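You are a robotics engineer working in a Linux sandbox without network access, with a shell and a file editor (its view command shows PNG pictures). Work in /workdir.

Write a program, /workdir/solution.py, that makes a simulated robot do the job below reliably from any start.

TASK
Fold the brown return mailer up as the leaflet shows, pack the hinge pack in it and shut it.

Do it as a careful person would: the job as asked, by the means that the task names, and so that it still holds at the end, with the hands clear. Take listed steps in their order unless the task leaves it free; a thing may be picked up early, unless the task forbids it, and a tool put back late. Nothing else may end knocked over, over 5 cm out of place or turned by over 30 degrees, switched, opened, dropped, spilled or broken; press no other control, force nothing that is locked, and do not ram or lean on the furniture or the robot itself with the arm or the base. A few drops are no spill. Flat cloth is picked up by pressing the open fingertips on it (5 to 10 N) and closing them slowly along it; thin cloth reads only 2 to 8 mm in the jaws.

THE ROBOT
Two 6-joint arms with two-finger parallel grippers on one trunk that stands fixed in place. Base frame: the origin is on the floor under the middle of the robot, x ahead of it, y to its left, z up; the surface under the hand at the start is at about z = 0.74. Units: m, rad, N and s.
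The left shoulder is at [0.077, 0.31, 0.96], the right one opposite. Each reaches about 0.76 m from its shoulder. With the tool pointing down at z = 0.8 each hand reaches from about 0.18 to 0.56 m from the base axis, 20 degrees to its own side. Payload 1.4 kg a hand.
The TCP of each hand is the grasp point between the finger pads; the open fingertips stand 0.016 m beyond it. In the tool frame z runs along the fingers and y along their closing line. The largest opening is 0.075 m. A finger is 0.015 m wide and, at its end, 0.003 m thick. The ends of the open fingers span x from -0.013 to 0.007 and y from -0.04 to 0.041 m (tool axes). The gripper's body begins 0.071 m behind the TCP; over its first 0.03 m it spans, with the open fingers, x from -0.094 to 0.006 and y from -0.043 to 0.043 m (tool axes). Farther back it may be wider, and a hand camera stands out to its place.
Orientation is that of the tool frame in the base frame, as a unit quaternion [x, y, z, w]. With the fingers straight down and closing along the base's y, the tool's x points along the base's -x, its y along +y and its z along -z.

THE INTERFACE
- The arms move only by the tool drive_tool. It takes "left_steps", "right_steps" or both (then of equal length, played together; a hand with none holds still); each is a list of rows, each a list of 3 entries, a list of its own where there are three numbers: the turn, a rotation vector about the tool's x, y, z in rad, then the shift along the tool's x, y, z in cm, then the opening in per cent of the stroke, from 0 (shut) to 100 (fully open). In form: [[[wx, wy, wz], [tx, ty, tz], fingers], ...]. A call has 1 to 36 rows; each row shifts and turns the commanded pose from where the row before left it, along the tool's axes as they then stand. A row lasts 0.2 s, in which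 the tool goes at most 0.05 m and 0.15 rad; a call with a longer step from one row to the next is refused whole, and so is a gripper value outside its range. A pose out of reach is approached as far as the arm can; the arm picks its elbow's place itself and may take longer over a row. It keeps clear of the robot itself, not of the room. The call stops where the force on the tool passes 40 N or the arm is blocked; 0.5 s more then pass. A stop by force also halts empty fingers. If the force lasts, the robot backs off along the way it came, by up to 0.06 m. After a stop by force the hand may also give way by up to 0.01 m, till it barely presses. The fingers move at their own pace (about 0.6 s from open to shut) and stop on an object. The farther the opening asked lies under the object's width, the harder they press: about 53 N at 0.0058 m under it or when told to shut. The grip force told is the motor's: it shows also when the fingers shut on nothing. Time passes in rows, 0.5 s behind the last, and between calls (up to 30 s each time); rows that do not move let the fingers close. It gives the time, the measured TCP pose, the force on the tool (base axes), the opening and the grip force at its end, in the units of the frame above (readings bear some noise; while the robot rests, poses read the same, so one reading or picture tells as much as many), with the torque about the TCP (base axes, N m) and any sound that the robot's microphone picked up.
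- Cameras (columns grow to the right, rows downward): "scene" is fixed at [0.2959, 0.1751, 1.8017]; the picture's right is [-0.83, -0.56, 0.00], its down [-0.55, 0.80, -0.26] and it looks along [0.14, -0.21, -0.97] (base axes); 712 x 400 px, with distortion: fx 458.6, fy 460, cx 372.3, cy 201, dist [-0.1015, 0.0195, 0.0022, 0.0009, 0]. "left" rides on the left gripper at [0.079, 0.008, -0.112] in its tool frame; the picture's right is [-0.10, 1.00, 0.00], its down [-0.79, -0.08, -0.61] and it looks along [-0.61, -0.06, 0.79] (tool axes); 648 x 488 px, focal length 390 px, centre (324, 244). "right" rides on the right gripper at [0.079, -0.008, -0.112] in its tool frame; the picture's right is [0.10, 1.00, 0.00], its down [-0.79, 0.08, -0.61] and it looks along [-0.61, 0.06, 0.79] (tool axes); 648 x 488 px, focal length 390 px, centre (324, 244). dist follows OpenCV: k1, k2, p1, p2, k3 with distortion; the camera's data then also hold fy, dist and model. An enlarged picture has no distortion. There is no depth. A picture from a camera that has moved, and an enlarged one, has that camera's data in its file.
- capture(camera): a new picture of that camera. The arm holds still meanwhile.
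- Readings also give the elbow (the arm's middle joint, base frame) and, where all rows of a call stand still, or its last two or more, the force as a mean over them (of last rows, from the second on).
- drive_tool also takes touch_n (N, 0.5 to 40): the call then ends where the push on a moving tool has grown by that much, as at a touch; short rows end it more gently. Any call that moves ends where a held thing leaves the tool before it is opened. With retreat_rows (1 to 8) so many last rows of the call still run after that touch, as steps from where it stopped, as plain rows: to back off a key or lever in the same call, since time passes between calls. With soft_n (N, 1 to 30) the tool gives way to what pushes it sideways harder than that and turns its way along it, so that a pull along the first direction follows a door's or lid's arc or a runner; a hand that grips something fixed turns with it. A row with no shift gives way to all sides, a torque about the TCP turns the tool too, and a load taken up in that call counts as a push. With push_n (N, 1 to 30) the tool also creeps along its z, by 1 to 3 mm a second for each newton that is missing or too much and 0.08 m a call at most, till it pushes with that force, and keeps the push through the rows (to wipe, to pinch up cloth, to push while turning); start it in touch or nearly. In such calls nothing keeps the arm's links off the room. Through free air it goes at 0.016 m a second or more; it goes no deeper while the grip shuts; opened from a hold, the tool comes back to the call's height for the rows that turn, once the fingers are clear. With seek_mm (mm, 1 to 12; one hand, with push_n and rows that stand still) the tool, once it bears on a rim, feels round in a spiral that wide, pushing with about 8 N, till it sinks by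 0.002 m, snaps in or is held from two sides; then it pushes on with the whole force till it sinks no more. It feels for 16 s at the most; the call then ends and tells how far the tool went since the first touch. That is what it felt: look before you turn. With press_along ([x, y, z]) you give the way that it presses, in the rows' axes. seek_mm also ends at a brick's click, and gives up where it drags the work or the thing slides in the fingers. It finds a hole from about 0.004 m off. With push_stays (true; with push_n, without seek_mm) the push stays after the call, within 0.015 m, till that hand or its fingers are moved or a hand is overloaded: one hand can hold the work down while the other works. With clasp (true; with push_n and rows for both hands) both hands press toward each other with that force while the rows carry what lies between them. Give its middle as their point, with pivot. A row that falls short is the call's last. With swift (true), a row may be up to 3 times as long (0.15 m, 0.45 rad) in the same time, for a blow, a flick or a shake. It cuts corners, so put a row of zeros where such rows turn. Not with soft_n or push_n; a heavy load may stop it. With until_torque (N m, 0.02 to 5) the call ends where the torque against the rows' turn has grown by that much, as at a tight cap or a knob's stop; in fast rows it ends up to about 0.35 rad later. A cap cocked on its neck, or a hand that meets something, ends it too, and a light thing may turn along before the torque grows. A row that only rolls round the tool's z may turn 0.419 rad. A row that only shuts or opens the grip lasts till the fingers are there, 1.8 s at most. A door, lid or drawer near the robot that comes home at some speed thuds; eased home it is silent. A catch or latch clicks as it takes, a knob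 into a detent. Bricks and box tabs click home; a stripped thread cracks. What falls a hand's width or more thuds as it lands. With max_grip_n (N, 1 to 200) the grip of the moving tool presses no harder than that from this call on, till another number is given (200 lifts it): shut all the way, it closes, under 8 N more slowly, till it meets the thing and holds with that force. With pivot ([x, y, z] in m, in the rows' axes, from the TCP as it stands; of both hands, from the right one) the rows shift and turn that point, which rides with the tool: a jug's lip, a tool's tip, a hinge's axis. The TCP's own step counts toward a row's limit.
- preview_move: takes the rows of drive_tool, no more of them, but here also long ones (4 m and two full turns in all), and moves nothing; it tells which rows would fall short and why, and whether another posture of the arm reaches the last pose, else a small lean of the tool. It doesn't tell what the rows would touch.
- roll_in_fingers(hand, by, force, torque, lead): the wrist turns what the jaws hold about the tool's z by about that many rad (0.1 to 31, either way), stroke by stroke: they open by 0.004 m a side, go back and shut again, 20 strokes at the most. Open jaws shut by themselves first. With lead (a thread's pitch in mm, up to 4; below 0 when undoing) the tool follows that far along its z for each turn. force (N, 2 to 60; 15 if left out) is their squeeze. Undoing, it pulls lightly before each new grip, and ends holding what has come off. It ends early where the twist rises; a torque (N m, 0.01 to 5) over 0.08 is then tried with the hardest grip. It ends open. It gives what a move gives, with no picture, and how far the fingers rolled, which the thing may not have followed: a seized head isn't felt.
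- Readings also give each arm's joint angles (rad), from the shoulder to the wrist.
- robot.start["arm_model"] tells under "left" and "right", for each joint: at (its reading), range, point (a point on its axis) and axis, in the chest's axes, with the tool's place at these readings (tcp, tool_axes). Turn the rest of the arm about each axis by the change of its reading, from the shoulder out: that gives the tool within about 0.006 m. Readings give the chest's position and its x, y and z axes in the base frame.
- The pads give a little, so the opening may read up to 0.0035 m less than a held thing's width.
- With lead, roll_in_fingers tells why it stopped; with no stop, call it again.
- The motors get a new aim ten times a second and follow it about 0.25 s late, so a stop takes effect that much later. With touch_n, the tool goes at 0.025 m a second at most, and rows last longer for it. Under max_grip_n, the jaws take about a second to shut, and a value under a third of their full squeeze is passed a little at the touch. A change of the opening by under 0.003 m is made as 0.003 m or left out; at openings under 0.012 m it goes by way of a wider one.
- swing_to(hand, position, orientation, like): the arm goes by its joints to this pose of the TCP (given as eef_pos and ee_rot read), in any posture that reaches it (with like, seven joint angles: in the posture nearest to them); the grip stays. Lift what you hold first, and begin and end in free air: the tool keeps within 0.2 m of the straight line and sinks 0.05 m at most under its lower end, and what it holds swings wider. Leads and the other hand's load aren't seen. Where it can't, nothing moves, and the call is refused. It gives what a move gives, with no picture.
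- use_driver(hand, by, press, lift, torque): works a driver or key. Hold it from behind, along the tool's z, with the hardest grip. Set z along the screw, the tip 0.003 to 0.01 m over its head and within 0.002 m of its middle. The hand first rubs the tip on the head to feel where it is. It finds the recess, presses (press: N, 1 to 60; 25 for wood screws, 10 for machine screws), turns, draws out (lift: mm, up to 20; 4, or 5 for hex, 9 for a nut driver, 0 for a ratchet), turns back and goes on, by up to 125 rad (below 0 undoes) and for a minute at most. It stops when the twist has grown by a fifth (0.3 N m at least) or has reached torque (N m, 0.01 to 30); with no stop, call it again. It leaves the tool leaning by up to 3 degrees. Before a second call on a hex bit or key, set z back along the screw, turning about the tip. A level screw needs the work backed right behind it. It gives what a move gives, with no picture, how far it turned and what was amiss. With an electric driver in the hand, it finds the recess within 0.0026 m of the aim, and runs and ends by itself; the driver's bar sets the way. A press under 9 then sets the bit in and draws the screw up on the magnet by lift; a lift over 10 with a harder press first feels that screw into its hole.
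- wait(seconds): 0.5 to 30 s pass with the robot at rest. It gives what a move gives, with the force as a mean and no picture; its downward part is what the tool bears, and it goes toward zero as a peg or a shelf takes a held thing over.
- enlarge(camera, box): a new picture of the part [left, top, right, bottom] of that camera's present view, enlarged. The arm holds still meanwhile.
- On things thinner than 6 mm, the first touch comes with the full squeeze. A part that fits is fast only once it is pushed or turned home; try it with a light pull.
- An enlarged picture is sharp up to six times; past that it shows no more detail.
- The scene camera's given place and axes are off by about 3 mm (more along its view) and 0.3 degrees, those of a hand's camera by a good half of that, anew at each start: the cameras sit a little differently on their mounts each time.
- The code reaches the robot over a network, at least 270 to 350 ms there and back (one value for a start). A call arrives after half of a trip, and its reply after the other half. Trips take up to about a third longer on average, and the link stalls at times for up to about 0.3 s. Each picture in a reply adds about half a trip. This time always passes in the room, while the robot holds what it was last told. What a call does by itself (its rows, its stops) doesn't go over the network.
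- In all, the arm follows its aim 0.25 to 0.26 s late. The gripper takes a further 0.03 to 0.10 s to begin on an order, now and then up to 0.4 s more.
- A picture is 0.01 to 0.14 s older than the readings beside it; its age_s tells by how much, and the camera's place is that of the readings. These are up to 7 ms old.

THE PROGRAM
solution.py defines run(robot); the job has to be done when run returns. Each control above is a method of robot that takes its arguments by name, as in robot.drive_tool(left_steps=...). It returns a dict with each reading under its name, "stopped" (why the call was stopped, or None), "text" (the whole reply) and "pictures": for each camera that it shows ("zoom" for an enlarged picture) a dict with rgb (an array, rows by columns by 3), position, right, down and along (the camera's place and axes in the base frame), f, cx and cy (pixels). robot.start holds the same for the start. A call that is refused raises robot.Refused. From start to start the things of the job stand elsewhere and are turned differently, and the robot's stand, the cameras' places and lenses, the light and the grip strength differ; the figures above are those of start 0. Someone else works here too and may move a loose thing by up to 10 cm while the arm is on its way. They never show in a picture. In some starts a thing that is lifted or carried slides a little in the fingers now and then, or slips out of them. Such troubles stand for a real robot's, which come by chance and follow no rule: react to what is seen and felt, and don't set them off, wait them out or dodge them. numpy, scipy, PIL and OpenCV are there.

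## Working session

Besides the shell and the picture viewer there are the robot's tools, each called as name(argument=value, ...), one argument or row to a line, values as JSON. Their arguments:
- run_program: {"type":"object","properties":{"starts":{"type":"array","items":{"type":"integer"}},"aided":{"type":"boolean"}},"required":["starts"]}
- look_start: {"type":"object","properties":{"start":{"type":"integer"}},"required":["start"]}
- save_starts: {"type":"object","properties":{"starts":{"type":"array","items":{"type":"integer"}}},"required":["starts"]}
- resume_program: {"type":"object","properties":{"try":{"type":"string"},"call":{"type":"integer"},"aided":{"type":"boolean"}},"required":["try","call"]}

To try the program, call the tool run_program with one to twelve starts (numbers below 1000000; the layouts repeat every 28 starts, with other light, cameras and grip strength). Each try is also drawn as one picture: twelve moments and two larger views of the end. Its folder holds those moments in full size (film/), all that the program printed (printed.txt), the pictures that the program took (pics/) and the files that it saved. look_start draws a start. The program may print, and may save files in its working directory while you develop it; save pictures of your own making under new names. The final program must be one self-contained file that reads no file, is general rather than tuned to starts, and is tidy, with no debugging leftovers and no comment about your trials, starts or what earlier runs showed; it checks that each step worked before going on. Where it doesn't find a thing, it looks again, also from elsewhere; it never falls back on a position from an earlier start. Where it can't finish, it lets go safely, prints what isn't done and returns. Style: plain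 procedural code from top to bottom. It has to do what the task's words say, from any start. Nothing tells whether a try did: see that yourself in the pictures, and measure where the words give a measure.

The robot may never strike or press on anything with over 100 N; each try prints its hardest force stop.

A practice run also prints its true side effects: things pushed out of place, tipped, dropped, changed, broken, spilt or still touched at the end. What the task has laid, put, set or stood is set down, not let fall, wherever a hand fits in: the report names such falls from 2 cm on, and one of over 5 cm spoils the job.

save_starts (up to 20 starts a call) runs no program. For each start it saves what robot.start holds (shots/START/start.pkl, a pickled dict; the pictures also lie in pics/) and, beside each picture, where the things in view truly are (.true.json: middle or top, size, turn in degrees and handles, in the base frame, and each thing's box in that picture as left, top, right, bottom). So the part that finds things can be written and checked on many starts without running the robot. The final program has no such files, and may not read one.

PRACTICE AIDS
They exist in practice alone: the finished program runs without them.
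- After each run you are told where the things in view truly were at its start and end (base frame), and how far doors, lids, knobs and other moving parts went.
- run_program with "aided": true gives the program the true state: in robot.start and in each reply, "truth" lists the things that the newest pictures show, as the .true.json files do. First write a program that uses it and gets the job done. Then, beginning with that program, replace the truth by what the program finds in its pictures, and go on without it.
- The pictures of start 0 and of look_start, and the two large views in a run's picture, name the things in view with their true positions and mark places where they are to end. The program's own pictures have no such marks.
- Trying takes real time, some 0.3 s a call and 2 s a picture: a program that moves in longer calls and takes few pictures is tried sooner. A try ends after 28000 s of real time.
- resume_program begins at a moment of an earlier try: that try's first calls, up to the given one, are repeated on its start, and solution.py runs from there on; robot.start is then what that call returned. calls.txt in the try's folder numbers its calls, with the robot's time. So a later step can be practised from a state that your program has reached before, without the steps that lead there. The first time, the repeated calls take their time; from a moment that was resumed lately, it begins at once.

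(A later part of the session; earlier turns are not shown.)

View /workdir/w/sheet0.png

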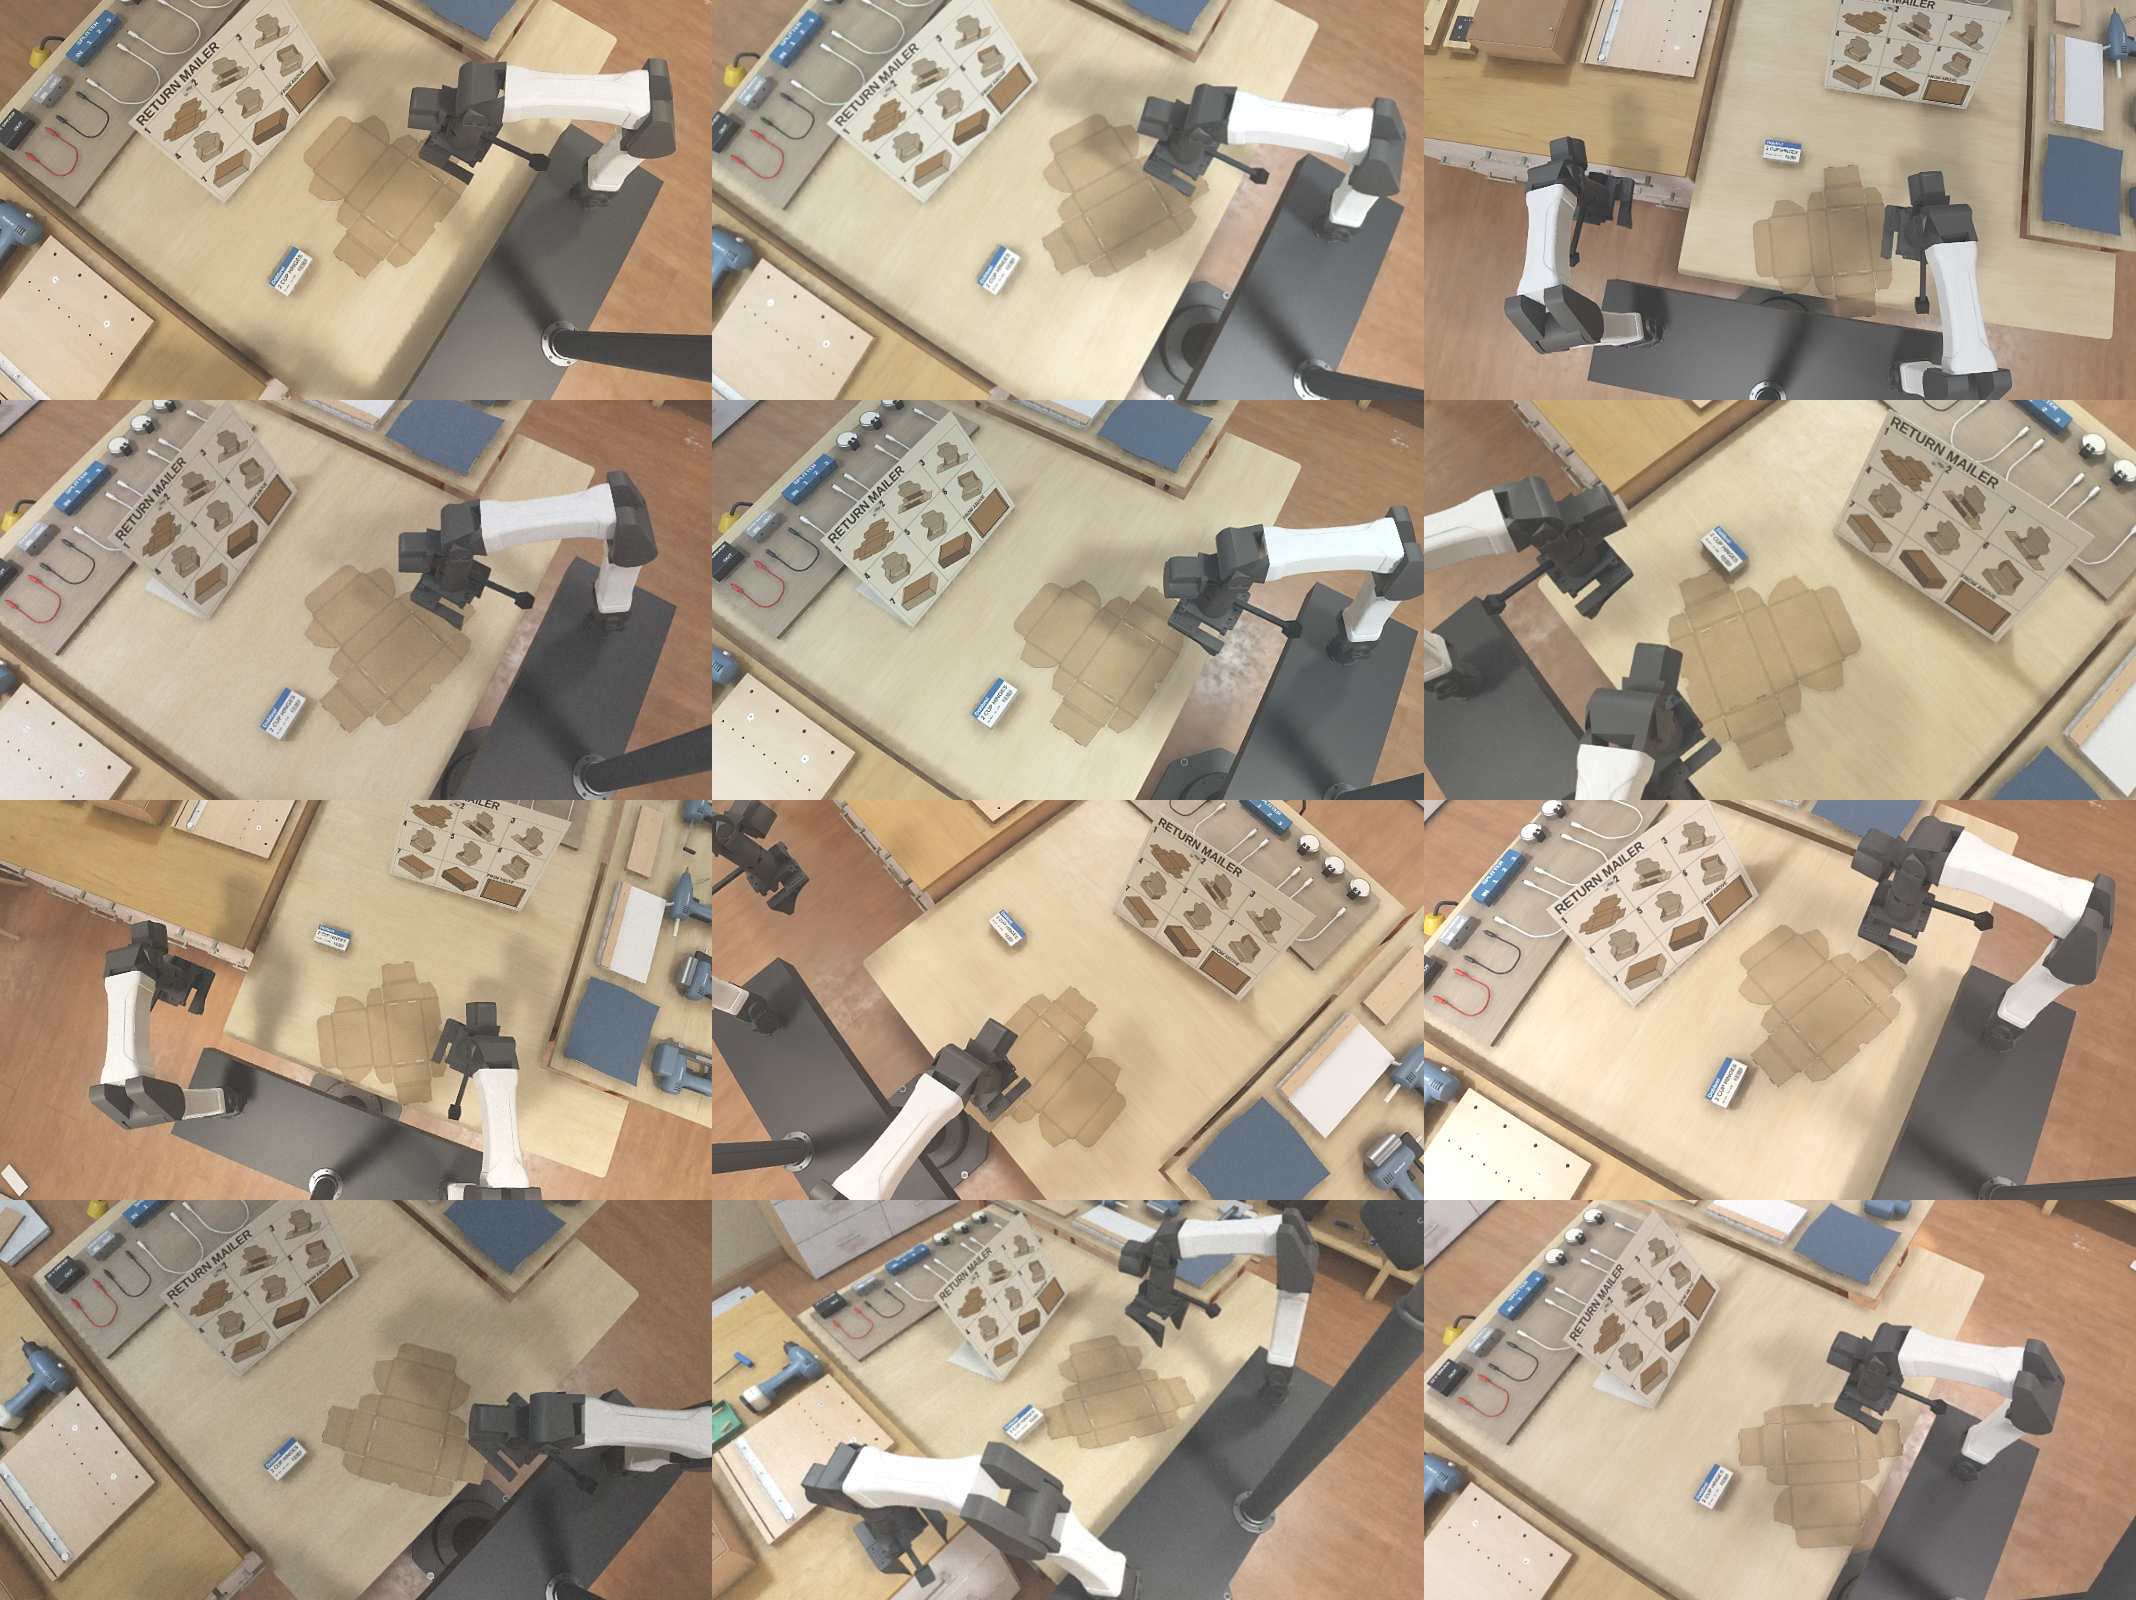

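```bash
cd /workdir && ls runs/003_start0 runs/003_start0/pics; cat runs/003_start0/calls.txt; python3 - <<'E'
from PIL import Image
import glob
f=sorted(glob.glob('runs/003_start0/pics/*zoom*.png'))
print(f)
ims=[Image.open(x) for x in f]
W=Image.new('RGB',(712*2,400*3))
for i,im in enumerate(ims): W.paste(im,((i%2)*712,(i//2)*400))
W.save('w/z.png')
E
```

```text
runs/003_start0:
calls.txt
film
film.png
leaf.png
pics
printed.txt
solution.py

runs/003_start0/pics:
000_left.json
000_left.png
000_right.json
000_right.png
000_scene.json
000_scene.png
001_zoom.json
001_zoom.png
002_zoom.json
002_zoom.png
003_zoom.json
003_zoom.png
004_zoom.json
004_zoom.png
005_zoom.json
005_zoom.png
1 0.2 s enlarge
2 0.9 s enlarge
3 1.4 s enlarge
4 2.0 s enlarge
5 2.5 s enlarge
['runs/003_start0/pics/001_zoom.png', 'runs/003_start0/pics/002_zoom.png', 'runs/003_start0/pics/003_zoom.png', 'runs/003_start0/pics/004_zoom.png', 'runs/003_start0/pics/005_zoom.png']
```

View /workdir/w/z.png

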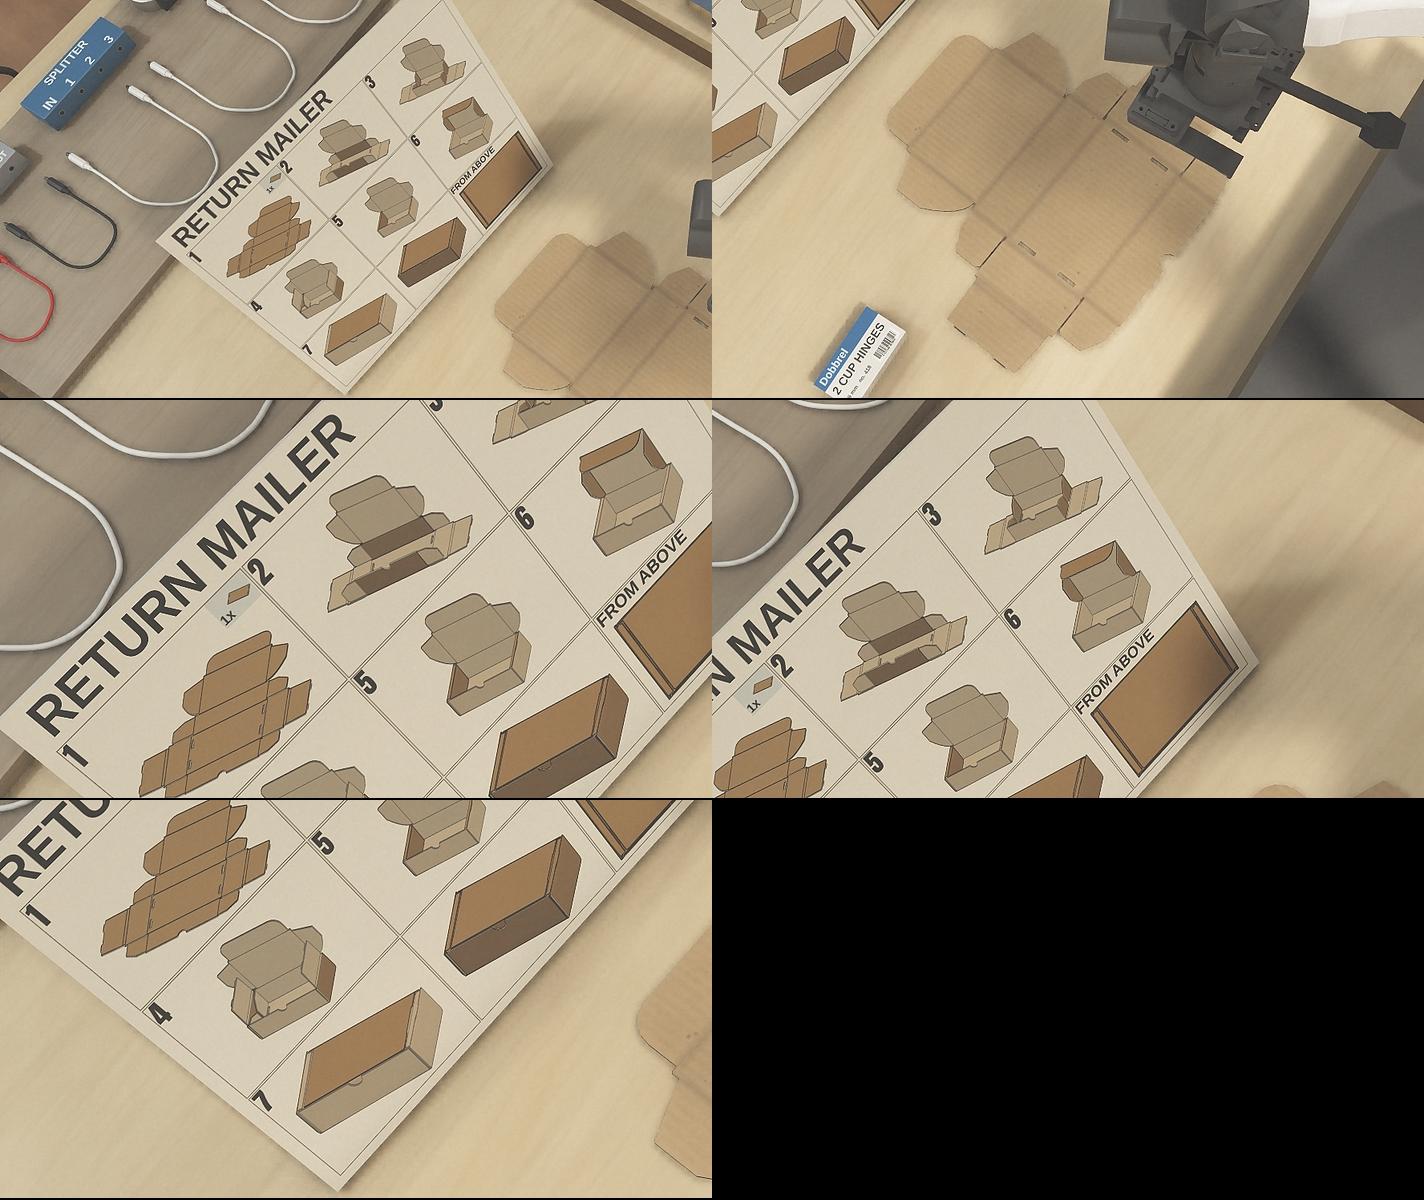

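```bash
cd /workdir && cat > w/lib.py <<'E'
import numpy as np, json, cv2, pickle
from PIL import Image
def loadpic(path):
    c=json.load(open(path.replace('.png','.json')))
    c={k:(np.array(v) if isinstance(v,list) else v) for k,v in c.items()}
    c['rgb']=np.array(Image.open(path).convert('RGB'))
    return c
def proj(c,P):
    P=np.asarray(P,float)
    d=P-c['position']
    z=d@c['along']; x=d@c['right']/z; y=d@c['down']/z
    if c.get('dist') is not None:
        k1,k2,p1,p2,k3=c['dist']; r2=x*x+y*y; g=1+k1*r2+k2*r2*r2+k3*r2**3
        x,y=x*g+2*p1*x*y+p2*(r2+2*x*x), y*g+p1*(r2+2*y*y)+2*p2*x*y
    return np.stack([c['cx']+c['f']*x, c['cy']+c.get('fy',c['f'])*y],-1)
def rect(c,o,yaw,x0,x1,y0,y1,res,z):
    u=np.array([np.cos(yaw),np.sin(yaw),0]); v=np.array([-np.sin(yaw),np.cos(yaw),0])
    xs=np.arange(x0,x1,res); ys=np.arange(y1,y0,-res)
    X,Y=np.meshgrid(xs,ys)
    P=np.array([o[0],o[1],z])+X[...,None]*u+Y[...,None]*v
    uv=proj(c,P).astype(np.float32)
    return cv2.remap(c['rgb'],uv[...,0]-0.5,uv[...,1]-0.5,cv2.INTER_CUBIC)
E
python3 - <<'E'
import json
names={}
import numpy as np
for s in range(40):
  for cam in ['scene','left','right']:
    T=json.load(open(f'/workdir/shots/{s}/pics/000_{cam}.true.json'))['things']
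    m=[t for t in json.load(open(f'/workdir/shots/{s}/pics/000_scene.true.json'))['things'] if t['name']=='brown return mailer'][0]
    a=np.radians(m['yaw']); R=np.array([[np.cos(a),np.sin(a),0],[-np.sin(a),np.cos(a),0],[0,0,1]])
    for t in T:
        if 'mailer' in t['name']:
            d=names.setdefault(t['name'],{})
            for k in ['centre','pivot','top']:
                if k in t: d.setdefault(k,[]).append(R@(np.array(t[k])-m['centre']))
            if 'handles' in t: d.setdefault('h',[]).append(R@(np.array(t['handles'][0])-m['centre']))
            if 'axis' in t: d.setdefault('ax',[]).append(R@np.array(t['axis'])/1000)
            if 'shut_open' in t: d.setdefault('so',[]).append(np.array(t['shut_open'])/1000)
        else: names.setdefault(t['name'],{})
for n,d in names.items():
    print(n[-20:],{k:(np.round(np.mean(v,0)*1000,1).tolist()) for k,v in d.items()})
E
cat > solution.py <<'E'
import numpy as np
def run(robot):
    for b in ([250,90,430,190],[250,170,430,270],[370,90,550,190],[370,170,550,270],[250,230,430,330],[370,230,550,330],[260,100,520,330]):
        r=robot.enlarge(camera='scene',box=b)
E
```

```text
brown return mailer {'centre': [0.0, 0.0, 0.0]}
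hinge pack {}
return mailer inside {'top': [0.0, 4.1, 2.0]}
iler right front ear {'centre': [113.6, -79.2, 0.0], 'pivot': [90.0, -81.2, 0.0], 'h': [131.9, -75.3, 0.0], 'ax': [-0.0, -1.0, 0.0], 'so': [90.0, 0.0]}
rn mailer front wall {'centre': [-0.0, -80.1, 0.0], 'pivot': [0.1, -53.9, 0.0], 'ax': [-1.0, 0.0, 0.0], 'so': [90.0, 0.0]}
ler right outer wall {'centre': [120.1, 0.0, 0.0], 'pivot': [93.3, 0.1, 0.0], 'ax': [-0.0, -1.0, 0.0], 'so': [90.0, 0.0]}
ailer right wall top {'centre': [150.0, -0.1, 0.0], 'pivot': [146.3, -0.0, 0.0], 'ax': [-0.0, -1.0, 0.0], 'so': [90.0, 0.0]}
ler right inner wall {'centre': [179.2, 0.2, 0.0], 'pivot': [153.3, 0.2, 0.0], 'h': [197.4, 0.1, 0.0], 'ax': [-0.0, -1.0, 0.0], 'so': [90.0, 0.0]}
ailer right back ear {'centre': [113.5, 79.1, 0.0], 'pivot': [90.1, 81.3, 0.0], 'h': [132.1, 75.3, 0.0], 'ax': [-0.0, -1.0, 0.0], 'so': [90.0, 0.0]}
ailer left front ear {'centre': [-113.4, -79.0, 0.0], 'pivot': [-89.9, -81.1, 0.0], 'h': [-131.9, -75.1, 0.0], 'ax': [0.0, 1.0, 0.0], 'so': [90.0, 0.0]}
urn mailer back wall {'centre': [0.2, 80.7, 0.0], 'pivot': [0.2, 54.1, 0.0], 'ax': [1.0, -0.0, 0.0], 'so': [90.0, 0.0]}
iler left outer wall {'centre': [-119.9, 0.1, 0.0], 'pivot': [-93.2, 0.2, 0.0], 'ax': [0.0, 1.0, 0.0], 'so': [90.0, 0.0]}
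mailer left wall top {'centre': [-149.8, 0.2, 0.0], 'pivot': [-146.2, 0.2, 0.0], 'ax': [0.0, 1.0, 0.0], 'so': [90.0, 0.0]}
ailer right lid wing {'centre': [101.1, 160.7, 0.0], 'pivot': [82.0, 157.9, 0.0], 'h': [118.0, 172.0, 0.0], 'ax': [-0.0, -1.0, 0.0], 'so': [90.0, 0.0]}
mailer left back ear {'centre': [-113.2, 79.4, 0.0], 'pivot': [-89.7, 81.4, 0.0], 'h': [-131.7, 75.4, 0.0], 'ax': [0.0, 1.0, 0.0], 'so': [90.0, 0.0]}
wn return mailer lid {'centre': [0.3, 159.5, 0.0], 'pivot': [0.3, 107.1, 0.0], 'ax': [1.0, -0.0, 0.0], 'so': [90.0, 0.0]}
iler left inner wall {'centre': [-179.1, 0.4, 0.0], 'pivot': [-153.1, 0.4, 0.0], 'h': [-197.4, 0.4, 0.0], 'ax': [0.0, 1.0, 0.0], 'so': [90.0, 0.0]}
mailer left lid wing {'centre': [-100.5, 160.9, 0.0], 'pivot': [-81.5, 158.1, 0.0], 'h': [-117.3, 172.5, 0.0], 'ax': [0.0, 1.0, 0.0], 'so': [90.0, 0.0]}
urn mailer tuck flap {'centre': [0.9, 234.7, 0.0], 'pivot': [0.6, 211.5, 0.0], 'h': [0.8, 249.7, 0.0], 'ax': [1.0, -0.0, 0.0], 'so': [90.0, 0.0]}
seat cover {}
stool seat board {}
```

View /workdir/w/sheet12.png

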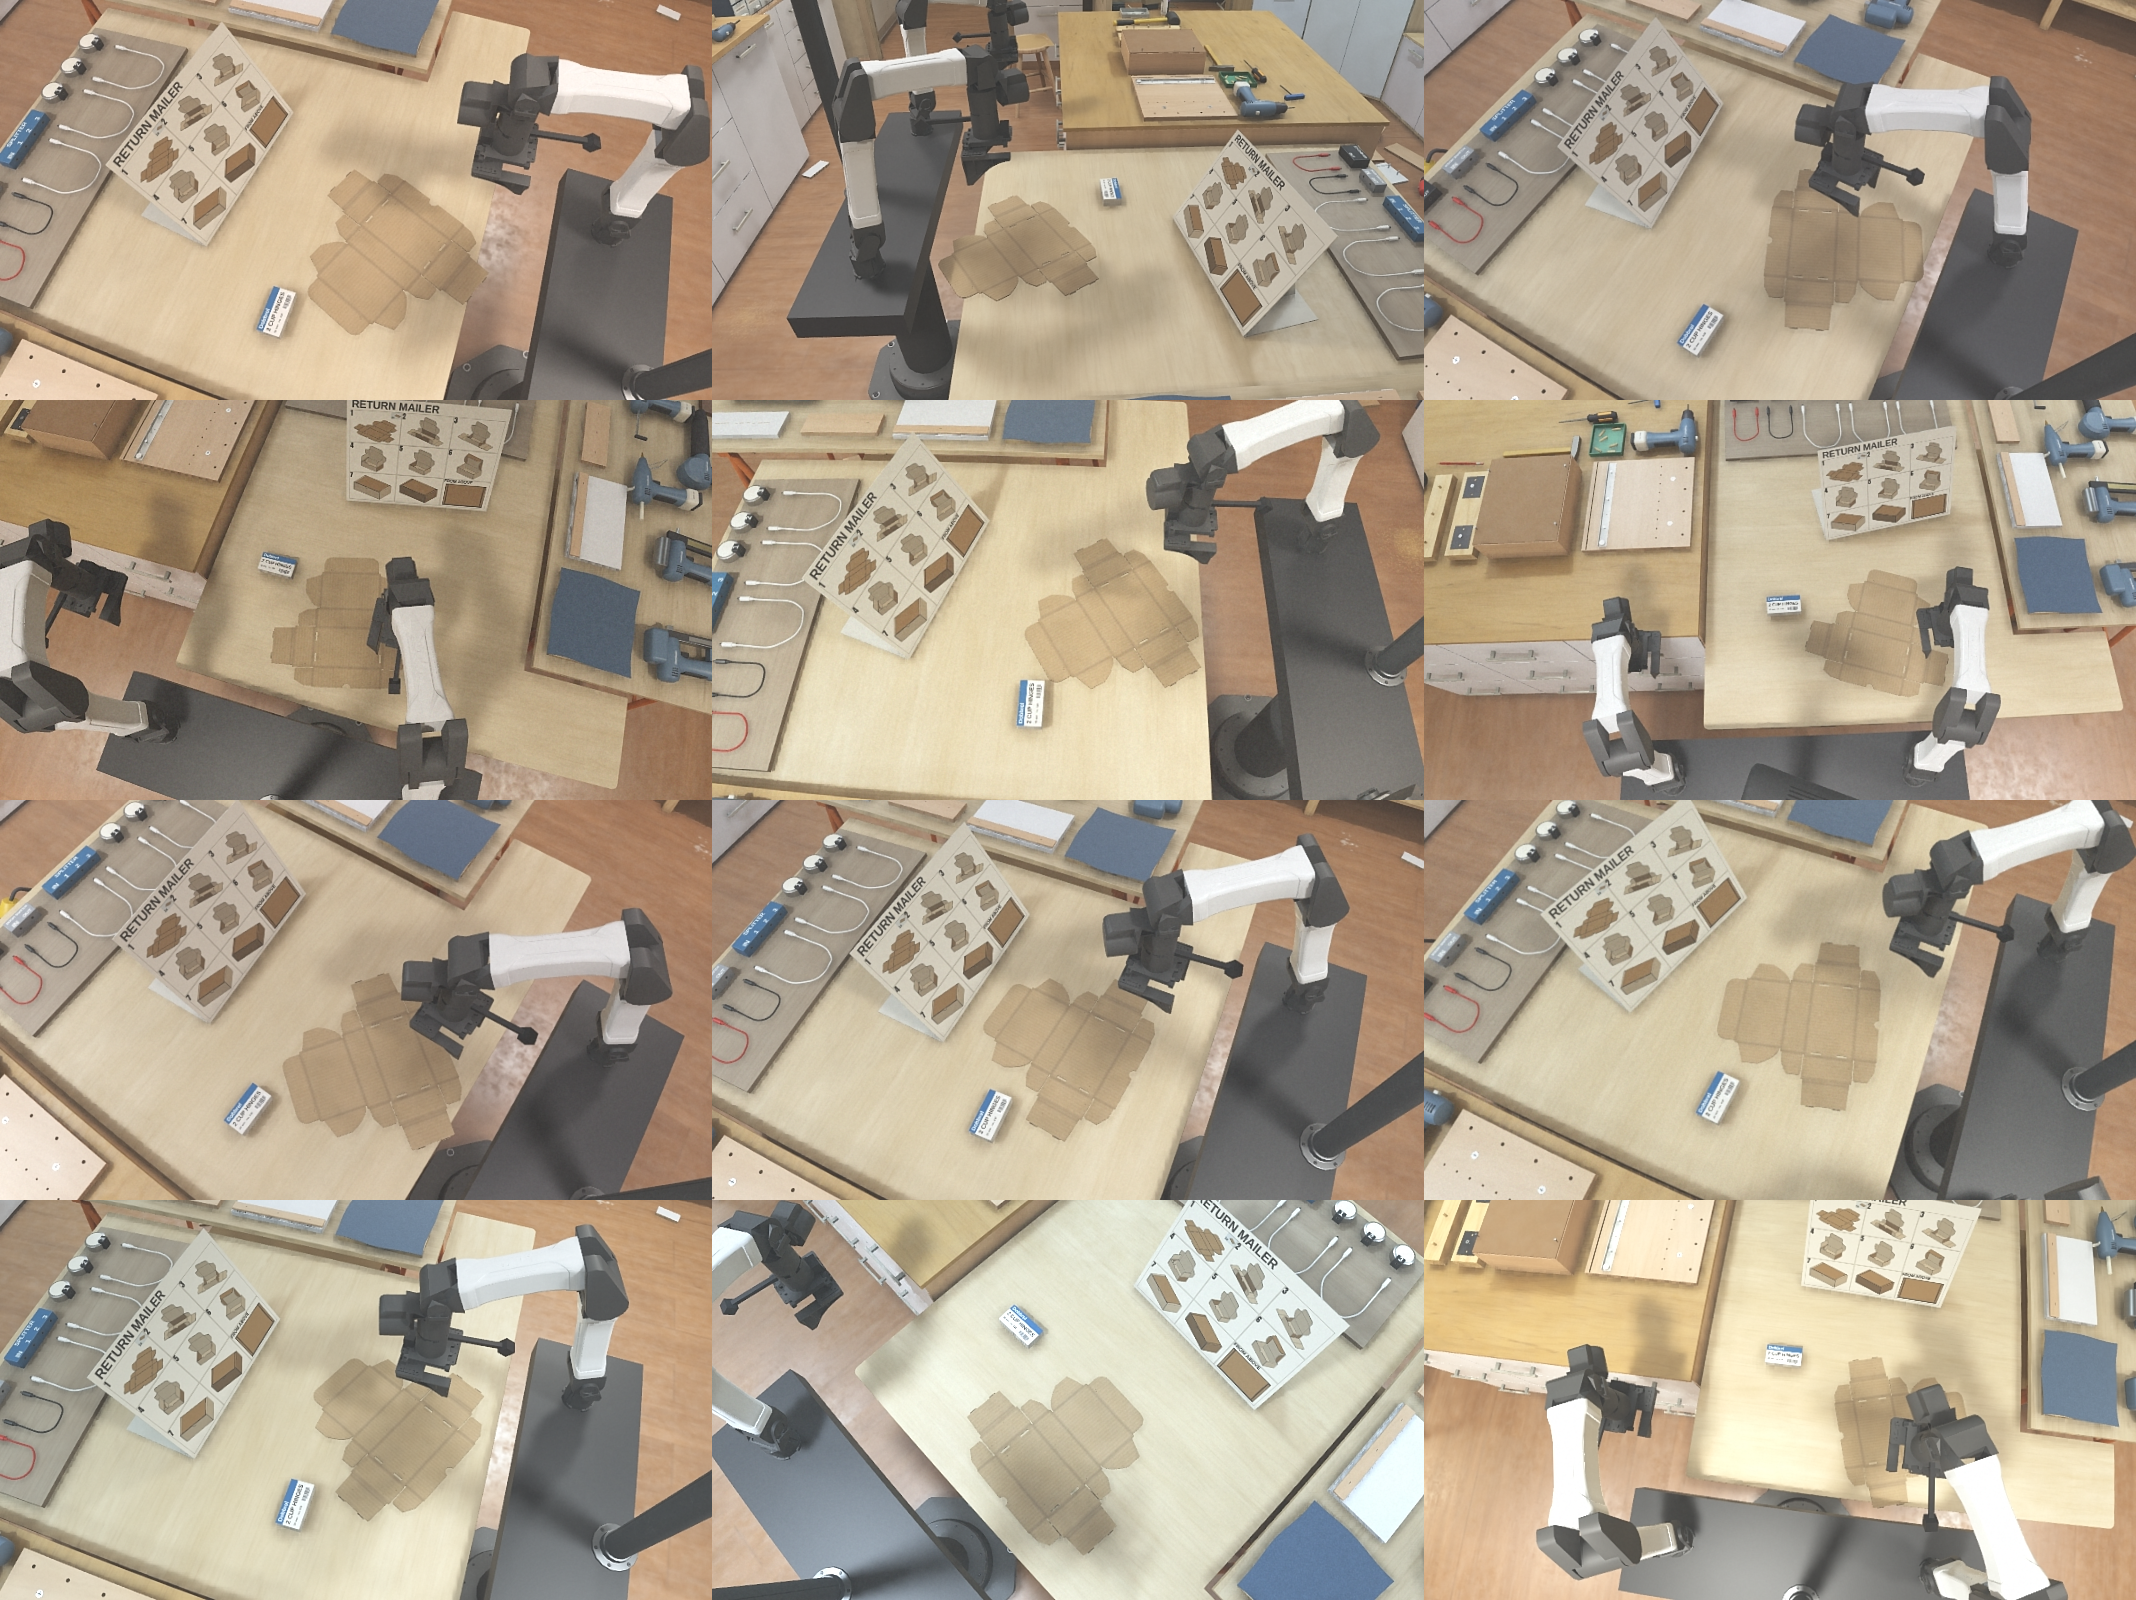

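```bash
cd /workdir && cat > solution.py <<'E'
import numpy as np
from scipy.spatial.transform import Rotation as Rot
def pose(r,h): return np.array(r[h+'_eef_pos']), Rot.from_quat(r[h+'_ee_rot']).as_matrix()
def rows(p0,R0,p1,R1,g,n=None):
    rv=Rot.from_matrix(R0.T@R1).as_rotvec()
    n=n or int(max(1,np.ceil(np.linalg.norm(p1-p0)/0.04),np.ceil(np.linalg.norm(rv)/0.13)))
    out=[];R=R0
    for i in range(n):
        out.append([list(rv/n),list(R.T@(p1-p0)/n*100),g]); R=R@Rot.from_rotvec(rv/n).as_matrix()
    return out
def show(r,h):
    print(r['clock'],r[h+'_eef_pos'],r[h+'_ee_rot'],r[h+'_contact_force'],r[h+'_joint angles'],r['stopped'],list(r.get('pictures',{})))
def run(robot):
    r=robot.start
    p,R=pose(r,'right')
    p1=np.array([0.3,-0.45,1.0])
    r=robot.drive_tool(right_steps=rows(p,R,p1,R,100)); print(r['text']); print(r.keys())
    for i in range(3):
        r=robot.drive_tool(right_steps=[[[0,0,0],[0,0,0],100]]); show(r,'right')
    for i in range(6):
        r=robot.drive_tool(right_steps=[[[0,0,0],[-0.2,0,0],100]]); show(r,'right')
    for i in range(6):
        r=robot.drive_tool(right_steps=[[[0,0,0],[0.2,0,0],100]]); show(r,'right')
    for i in range(4):
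        r=robot.drive_tool(right_steps=[[[0,0,0],[0,0,0.2],100]]); show(r,'right')
    r=robot.drive_tool(right_steps=[[[0,0,0.15],[-4.9,0,0],100]]*3); show(r,'right')
    r=robot.preview_move(right_steps=[[[0,0,0.15],[-60,0,0],100]]); print(r['text'], r.keys())
    r=robot.preview_move(right_steps=[[[0,0,0.15],[-1,0,0],100]]); print(r['text'])
    for b in ([290,100,430,180],[290,160,430,240],[370,100,510,180],[370,160,510,240],[290,215,430,295],[370,215,510,295],[260,100,520,300]):
        r=robot.enlarge(camera='scene',box=b)
    # hands look at each other
    p,R=pose(r,'right'); 
    Rr=np.array([[0,0,1],[-1,0,0],[0,-1,0]]).T*1.0
    Rr=np.array([[0,0,1],[1,0,0],[0,1,0]]).T*1.0
    r=robot.swing_to(hand='right',position=[0.35,-0.05,0.95],orientation=list(Rot.from_matrix(Rr).as_quat())); show(r,'right'); print(r['text'])
    r=robot.enlarge(camera='scene',box=[330,100,560,300])
    r=robot.capture(camera='right')
    r=robot.drive_tool(right_steps=[[[0,0,0],[0,0,0],0]]); show(r,'right')
    r=robot.enlarge(camera='scene',box=[330,100,560,300])
    r=robot.capture(camera='right')
    r=robot.drive_tool(right_steps=[[[0,0,0.39],[0,0,0],0]]*4); show(r,'right')
    r=robot.enlarge(camera='scene',box=[330,100,560,300])
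E
```

```text
(no output)
```

run_program(
  starts=[0],
)

```text
start 0: the program crashed; ended at 29 s after 30 calls; force stops 0; side effects: none; picture: runs/004_start0/film.png
truly, at the start (base frame, m): brown return mailer middle [0.395, -0.1, 0.741], turned -95.0 degrees; hinge pack middle [0.508, 0.188, 0.753], turned -88.0 degrees; brown return mailer inside top [0.399, -0.101, 0.743], turned -95.0 degrees; brown return mailer right front ear middle [0.307, -0.207, 0.741], turned to -0.0 degrees (shut 90.0, open 0.0); brown return mailer front wall middle [0.315, -0.094, 0.741], turned to -0.0 degrees (shut 90.0, open 0.0); brown return mailer right outer wall middle [0.385, -0.22, 0.741], turned to -0.0 degrees (shut 90.0, open 0.0); brown return mailer right wall top middle [0.383, -0.25, 0.741], turned to 0.0 degrees (shut 90.0, open 0.0); brown return mailer right inner wall middle [0.381, -0.279, 0.741], turned to 0.0 degrees (shut 90.0, open 0.0); brown return mailer right back ear middle [0.465, -0.22, 0.741], turned to 0.0 degrees (shut 90.0, open 0.0); brown return mailer left front ear middle [0.325, 0.019, 0.741], turned to -0.0 degrees (shut 90.0, open 0.0); brown return mailer back wall middle [0.475, -0.107, 0.741], turned to -0.0 degrees (shut 90.0, open 0.0); brown return mailer left outer wall middle [0.404, 0.019, 0.741], turned to -0.0 degrees (shut 90.0, open 0.0); brown return mailer left wall top middle [0.406, 0.049, 0.741], turned to 0.0 degrees (shut 90.0, open 0.0); brown return mailer right lid wing middle [0.547, -0.214, 0.741], turned to 0.0 degrees (shut 90.0, open 0.0); brown return mailer left back ear middle [0.483, 0.007, 0.741], turned to 0.0 degrees (shut 90.0, open 0.0); brown return mailer lid middle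 [0.554, -0.113, 0.741], turned to -0.0 degrees (shut 90.0, open 0.0)
truly, at the end (base frame, m): brown return mailer middle [0.395, -0.1, 0.741], turned -95.0 degrees; hinge pack middle [0.508, 0.188, 0.753], turned -88.0 degrees; brown return mailer inside top [0.399, -0.101, 0.743], turned -95.0 degrees; brown return mailer right inner wall middle [0.381, -0.279, 0.741], turned to 0.0 degrees (shut 90.0, open 0.0); brown return mailer right wall top middle [0.383, -0.25, 0.741], turned to 0.0 degrees (shut 90.0, open 0.0); seat cover middle [0.562, -0.669, 0.798], its own corners [[0.432, -0.786, 0.799], [0.68, -0.791, 0.799], [0.687, -0.559, 0.799], [0.439, -0.554, 0.799]], 100% lying open; stool seat board middle [0.56, -0.67, 0.789], turned 0.0 degrees; brown return mailer right outer wall middle [0.385, -0.22, 0.741], turned to -0.0 degrees (shut 90.0, open 0.0); brown return mailer right back ear middle [0.465, -0.22, 0.741], turned to 0.0 degrees (shut 90.0, open 0.0); brown return mailer right front ear middle [0.307, -0.207, 0.741], turned to -0.0 degrees (shut 90.0, open 0.0); brown return mailer right lid wing middle [0.547, -0.214, 0.741], turned to 0.0 degrees (shut 90.0, open 0.0); brown return mailer back wall middle [0.475, -0.107, 0.741], turned to -0.0 degrees (shut 90.0, open 0.0); brown return mailer front wall middle [0.315, -0.094, 0.741], turned to -0.0 degrees (shut 90.0, open 0.0); brown return mailer lid middle [0.554, -0.113, 0.741], turned to -0.0 degrees (shut 90.0, open 0.0)
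truly, parts that move: brown return mailer right front ear turns from 90 (shut) to 0 (open) degrees: -0 at the start, -0 to -0 on the way, -0 at the end; brown return mailer front wall turns from 90 (shut) to 0 (open) degrees: -0 at the start, -0 to -0 on the way, -0 at the end; brown return mailer right outer wall turns from 90 (shut) to 0 (open) degrees: -0 at the start, -0 to -0 on the way, -0 at the end; brown return mailer right wall top turns from 90 (shut) to 0 (open) degrees: 0 at the start, 0 to 0 on the way, 0 at the end; brown return mailer right inner wall turns from 90 (shut) to 0 (open) degrees: 0 at the start, 0 to 0 on the way, 0 at the end; brown return mailer right back ear turns from 90 (shut) to 0 (open) degrees: 0 at the start, 0 to 0 on the way, 0 at the end; brown return mailer left front ear turns from 90 (shut) to 0 (open) degrees: -0 at the start, -0 to -0 on the way, -0 at the end; brown return mailer back wall turns from 90 (shut) to 0 (open) degrees: -0 at the start, -0 to -0 on the way, -0 at the end
None []
13.0 [0.3102, -0.4522, 0.9995] [0.0, 1.0, -0.002, 0.001] [6.1, -3.4, 2.1] [-0.476, 0.227, 0.0, 1.496, 1.417, 1.573, -0.476] None []
14.0 [0.3089, -0.4526, 0.9986] [0.001, 1.0, -0.001, -0.001] [3.4, -1.1, 1.6] [-0.48, 0.225, 0.0, 1.501, 1.415, 1.573, -0.478] None []
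15.1 [0.307, -0.4516, 0.9985] [0.001, 1.0, 0.0, -0.002] [2.0, -0.4, -0.1] [-0.48, 0.22, 0.0, 1.508, 1.417, 1.573, -0.478] None []
16.1 [0.3046, -0.4516, 0.9979] [0.001, 1.0, 0.0, -0.003] [2.2, -1.4, -0.8] [-0.483, 0.215, 0.0, 1.518, 1.415, 1.573, -0.482] None []
17.2 [0.3027, -0.4506, 0.999] [0.0, 1.0, 0.0, -0.003] [4.4, -2.6, 2.1] [-0.483, 0.204, 0.0, 1.525, 1.417, 1.573, -0.482] None []
18.3 [0.3005, -0.4511, 0.9996] [0.001, 1.0, 0.0, -0.002] [3.4, -1.7, 3.1] [-0.487, 0.195, 0.0, 1.532, 1.415, 1.573, -0.485] None []
19.3 [0.2997, -0.4503, 0.9975] [0.001, 1.0, 0.001, -0.004] [2.3, -0.3, 0.2] [-0.487, 0.197, 0.0, 1.541, 1.412, 1.573, -0.485] None []
20.4 [0.2995, -0.45, 0.9954] [0.0, 1.0, 0.001, -0.004] [1.6, -0.5, 0.3] [-0.485, 0.195, 0.0, 1.55, 1.405, 1.573, -0.485] None []
21.5 [0.2988, -0.4504, 0.9932] [0.001, 1.0, 0.001, -0.004] [2.3, -1.0, 0.7] [-0.489, 0.192, 0.0, 1.562, 1.395, 1.573, -0.487] None []
22.5 [0.2995, -0.4503, 0.9917] [0.0, 1.0, 0.001, -0.004] [1.4, -0.5, 0.3] [-0.487, 0.192, 0.0, 1.569, 1.388, 1.573, -0.485] None []
24.0 [0.4037, -0.461, 0.9884] [0.153, 0.988, -0.004, 0.018] [-2.6, 1.1, -2.3] [-0.426, 0.592, 0.0, 1.016, 1.497, 1.569, -0.117] None []
right hand would fall short: row 1 (row 1: joint 4 at its end (1 is at the shoulder); short by 0.598 m and 0.157 rad; no clear posture reaches the last pose from here) dict_keys(['stopped', 'text', 'right hand would fall short', 'pictures'])
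right hand would fall short: row 1 (row 1: joint 4 at its end (1 is at the shoulder); short by 0.005 m and 0.052 rad; no clear posture reaches the last pose from here; it does with the tool turned by [0.087, -0.244, 0.0] rad about the base axes)
Traceback (most recent call last):
  File "solution.py", line 32, in run
    p,R=pose(r,'right');
        ~~~~^^^^^^^^^^^
  File "solution.py", line 3, in pose
    def pose(r,h): return np.array(r[h+'_eef_pos']), Rot.from_quat(r[h+'_ee_rot']).as_matrix()
                                   ~^^^^^^^^^^^^^^
KeyError: 'right_eef_pos'
```

```bash
cd /workdir && head -c 3000 runs/004_start0/printed.txt; cat runs/004_start0/calls.txt | tr '\n' ';'; ls runs/004_start0/pics runs/004_start0/film; python3 - <<'E'
import sys; sys.path.insert(0,'w')
from lib import *
import glob
fs=sorted(glob.glob('runs/004_start0/pics/*zoom.png'))
acc=None
for f in fs[:-1]:
    c=loadpic(f)
    im=rect(c,(0.395,-0.1),np.radians(-94.6),-0.22,0.22,-0.12,0.27,0.0004,0.743).astype(float)
    m=(im.sum(2)>0)
    m=cv2.erode(m.astype(np.uint8),np.ones((9,9)))>0
    if acc is None: acc=np.zeros_like(im)
    acc[m]=im[m]
acc=acc.astype(np.uint8)
for x in range(-200,201,50):
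    cv2.putText(acc,str(x),(int((x+220)/0.4)-10,12),0,0.4,(0,0,255)); cv2.line(acc,(int((x+220)/0.4),14),(int((x+220)/0.4),24),(0,0,255))
for y in range(-100,270,50):
    cv2.putText(acc,str(y),(12,int((270-y)/0.4)+4),0,0.4,(0,0,255)); cv2.line(acc,(0,int((270-y)/0.4)),(10,int((270-y)/0.4)),(0,0,255))
Image.fromarray(acc).save('w/top.png')
E
```

```text
clock: 2.3
left_eef_pos: [0.2723, 0.4488, 0.9879]
left_ee_rot: [-0.001, 1.0, 0.008, 0.002]
left_contact_force: [0.2, -0.3, -0.3]
left_moment: [-0.03, 0.03, -0.03]
left_finger_gap: 0.0749
left_grip_force: 0.2
left_joint angles: [-0.518, 0.082, 0.0, 1.71, 1.34, 1.583, -0.517]
left_elbow: [0.0959, 0.321, 1.2231]
right_eef_pos: [0.2996, -0.4507, 1.0004]
right_ee_rot: [0.001, 1.0, -0.002, 0.0]
right_contact_force: [-5.3, 3.3, -3.3]
right_moment: [-0.07, -0.06, -0.1]
right_finger_gap: 0.0749
right_grip_force: 0.1
right_joint angles: [-0.487, 0.187, 0.0, 1.538, 1.414, 1.573, -0.485]
right_elbow: [0.1211, -0.3319, 1.2191]
right joints allow a turn about the tool's z of: [2.618, -1.571]
chest position: [0.0001, 0.0001, 0.96]
chest axes: [[1.0, 0.0, 0.0], [0.0, 1.0, 0.0], [0.0, 0.0, 1.0]]
dict_keys(['stopped', 'text', 'clock', 'left_eef_pos', 'left_ee_rot', 'left_contact_force', 'left_moment', 'left_finger_gap', 'left_grip_force', 'left_joint angles', 'left_elbow', 'right_eef_pos', 'right_ee_rot', 'right_contact_force', 'right_moment', 'right_finger_gap', 'right_grip_force', 'right_joint angles', 'right_elbow', "right joints allow a turn about the tool's z of", 'chest position', 'chest axes', 'pictures'])
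3.4 [0.2999, -0.4508, 1.0004] [0.002, 1.0, -0.002, 0.001] [-1.6, 2.1, -1.3] [-0.487, 0.187, 0.0, 1.538, 1.412, 1.573, -0.485] None []
4.5 [0.2999, -0.4508, 1.0004] [0.002, 1.0, -0.002, 0.001] [-1.9, 1.8, -1.3] [-0.487, 0.187, 0.0, 1.538, 1.412, 1.573, -0.485] None []
5.5 [0.2999, -0.4508, 1.0004] [0.002, 1.0, -0.002, 0.001] [-1.4, 1.7, -0.5] [-0.487, 0.187, 0.0, 1.538, 1.412, 1.573, -0.485] None []
6.6 [0.3014, -0.4504, 0.9994] [0.0, 1.0, -0.002, 0.0] [-5.6, 1.9, -4.3] [-0.483, 0.194, 0.0, 1.536, 1.412, 1.573, -0.483] None []
7.6 [0.3033, -0.4513, 0.9998] [0.0, 1.0, -0.002, 0.0] [-6.0, 3.4, -3.8] [-0.483, 0.202, 0.0, 1.524, 1.414, 1.573, -0.483] None []
8.7 [0.3055, -0.4527, 0.9992] [0.0, 1.0, -0.002, 0.001] [-2.1, 1.2, -1.0] [-0.483, 0.211, 0.0, 1.515, 1.414, 1.573, -0.483] None []
9.8 [0.3068, -0.4527, 0.9995] [0.0, 1.0, -0.002, 0.001] [-1.8, 0.6, -1.0] [-0.482, 0.215, 0.0, 1.51, 1.414, 1.573, -0.482] None []
10.8 [0.3086, -0.4523, 0.9989] [0.0, 1.0, -0.001, 0.0] [-4.3, 2.1, -2.5] [-0.478, 0.222, 0.0, 1.503, 1.415, 1.573, -0.478] None []
11.9 [0.3107, -0.4518, 0.9992] [-0.001, 1.0, -0.002, 0.001] [-1.0, 0.9, -0.2] [-0.475, 0.227, 0.0, 1.494, 1.417, 1.573, -0.476] None []
13.0 [0.3102, -0.4522, 0.9995] [0.0, 1.0, -0.002, 0.001] [6.1, -3.4, 2.1] [-0.476, 0.227, 0.0, 1.496, 1.417, 1.573, -0.476] None []
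14.0 [0.3089, -0.4526, 0.9986] [0.001, 1.0, -0.001, -0.001] [3.4, -1.1, 1.6] [-0.48, 0.225, 0.0, 1.501, 1.415, 1.573, -0.478] None []
15.1 [0.307, -0.4516, 0.9985] [0.001, 1.0, 0.0, -0.002] [2.0, -0.4, -0.1] [-0.48, 0.22, 0.0, 1.508, 1.417, 1.573, -0.478] None []
16.1 [0.3046, -0.4516, 0.9979] [0.001, 1.0, 0.0, -0.003] [2.2, -1.4, -0.8] [-0.483, 0.215, 0.0, 1.518, 1.415, 1.573, -0.482] None []
17.2 [0.3027, -0.4506, 0.999] [0.0, 1.0, 0.0, -0.003] [4.4, -2.61 2.3 s drive_tool;2 3.4 s drive_tool;3 4.5 s drive_tool;4 5.5 s drive_tool;5 6.6 s drive_tool;6 7.6 s drive_tool;7 8.7 s drive_tool;8 9.8 s drive_tool;9 10.8 s drive_tool;10 11.9 s drive_tool;11 13.0 s drive_tool;12 14.0 s drive_tool;13 15.1 s drive_tool;14 16.1 s drive_tool;15 17.2 s drive_tool;16 18.3 s drive_tool;17 19.3 s drive_tool;18 20.4 s drive_tool;19 21.5 s drive_tool;20 22.5 s drive_tool;21 24.0 s drive_tool;22 24.4 s preview_move;23 24.7 s preview_move;24 25.1 s enlarge;25 25.6 s enlarge;26 26.1 s enlarge;27 26.7 s enlarge;28 27.2 s enlarge;29 27.7 s enlarge;30 28.3 s enlarge;runs/004_start0/film:
00_0s.png
01_6s.png
02_6s.png
03_11s.png
04_11s.png
05_16s.png
06_16s.png
07_21s.png
08_21s.png
09_27s.png
10_27s.png
11_29s.png

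runs/004_start0/pics:
000_left.json
000_left.png
000_right.json
000_right.png
000_scene.json
000_scene.png
028_zoom.json
028_zoom.png
029_zoom.json
029_zoom.png
030_zoom.json
030_zoom.png
031_zoom.json
031_zoom.png
033_zoom.json
033_zoom.png
034_zoom.json
034_zoom.png
035_zoom.json
035_zoom.png
```

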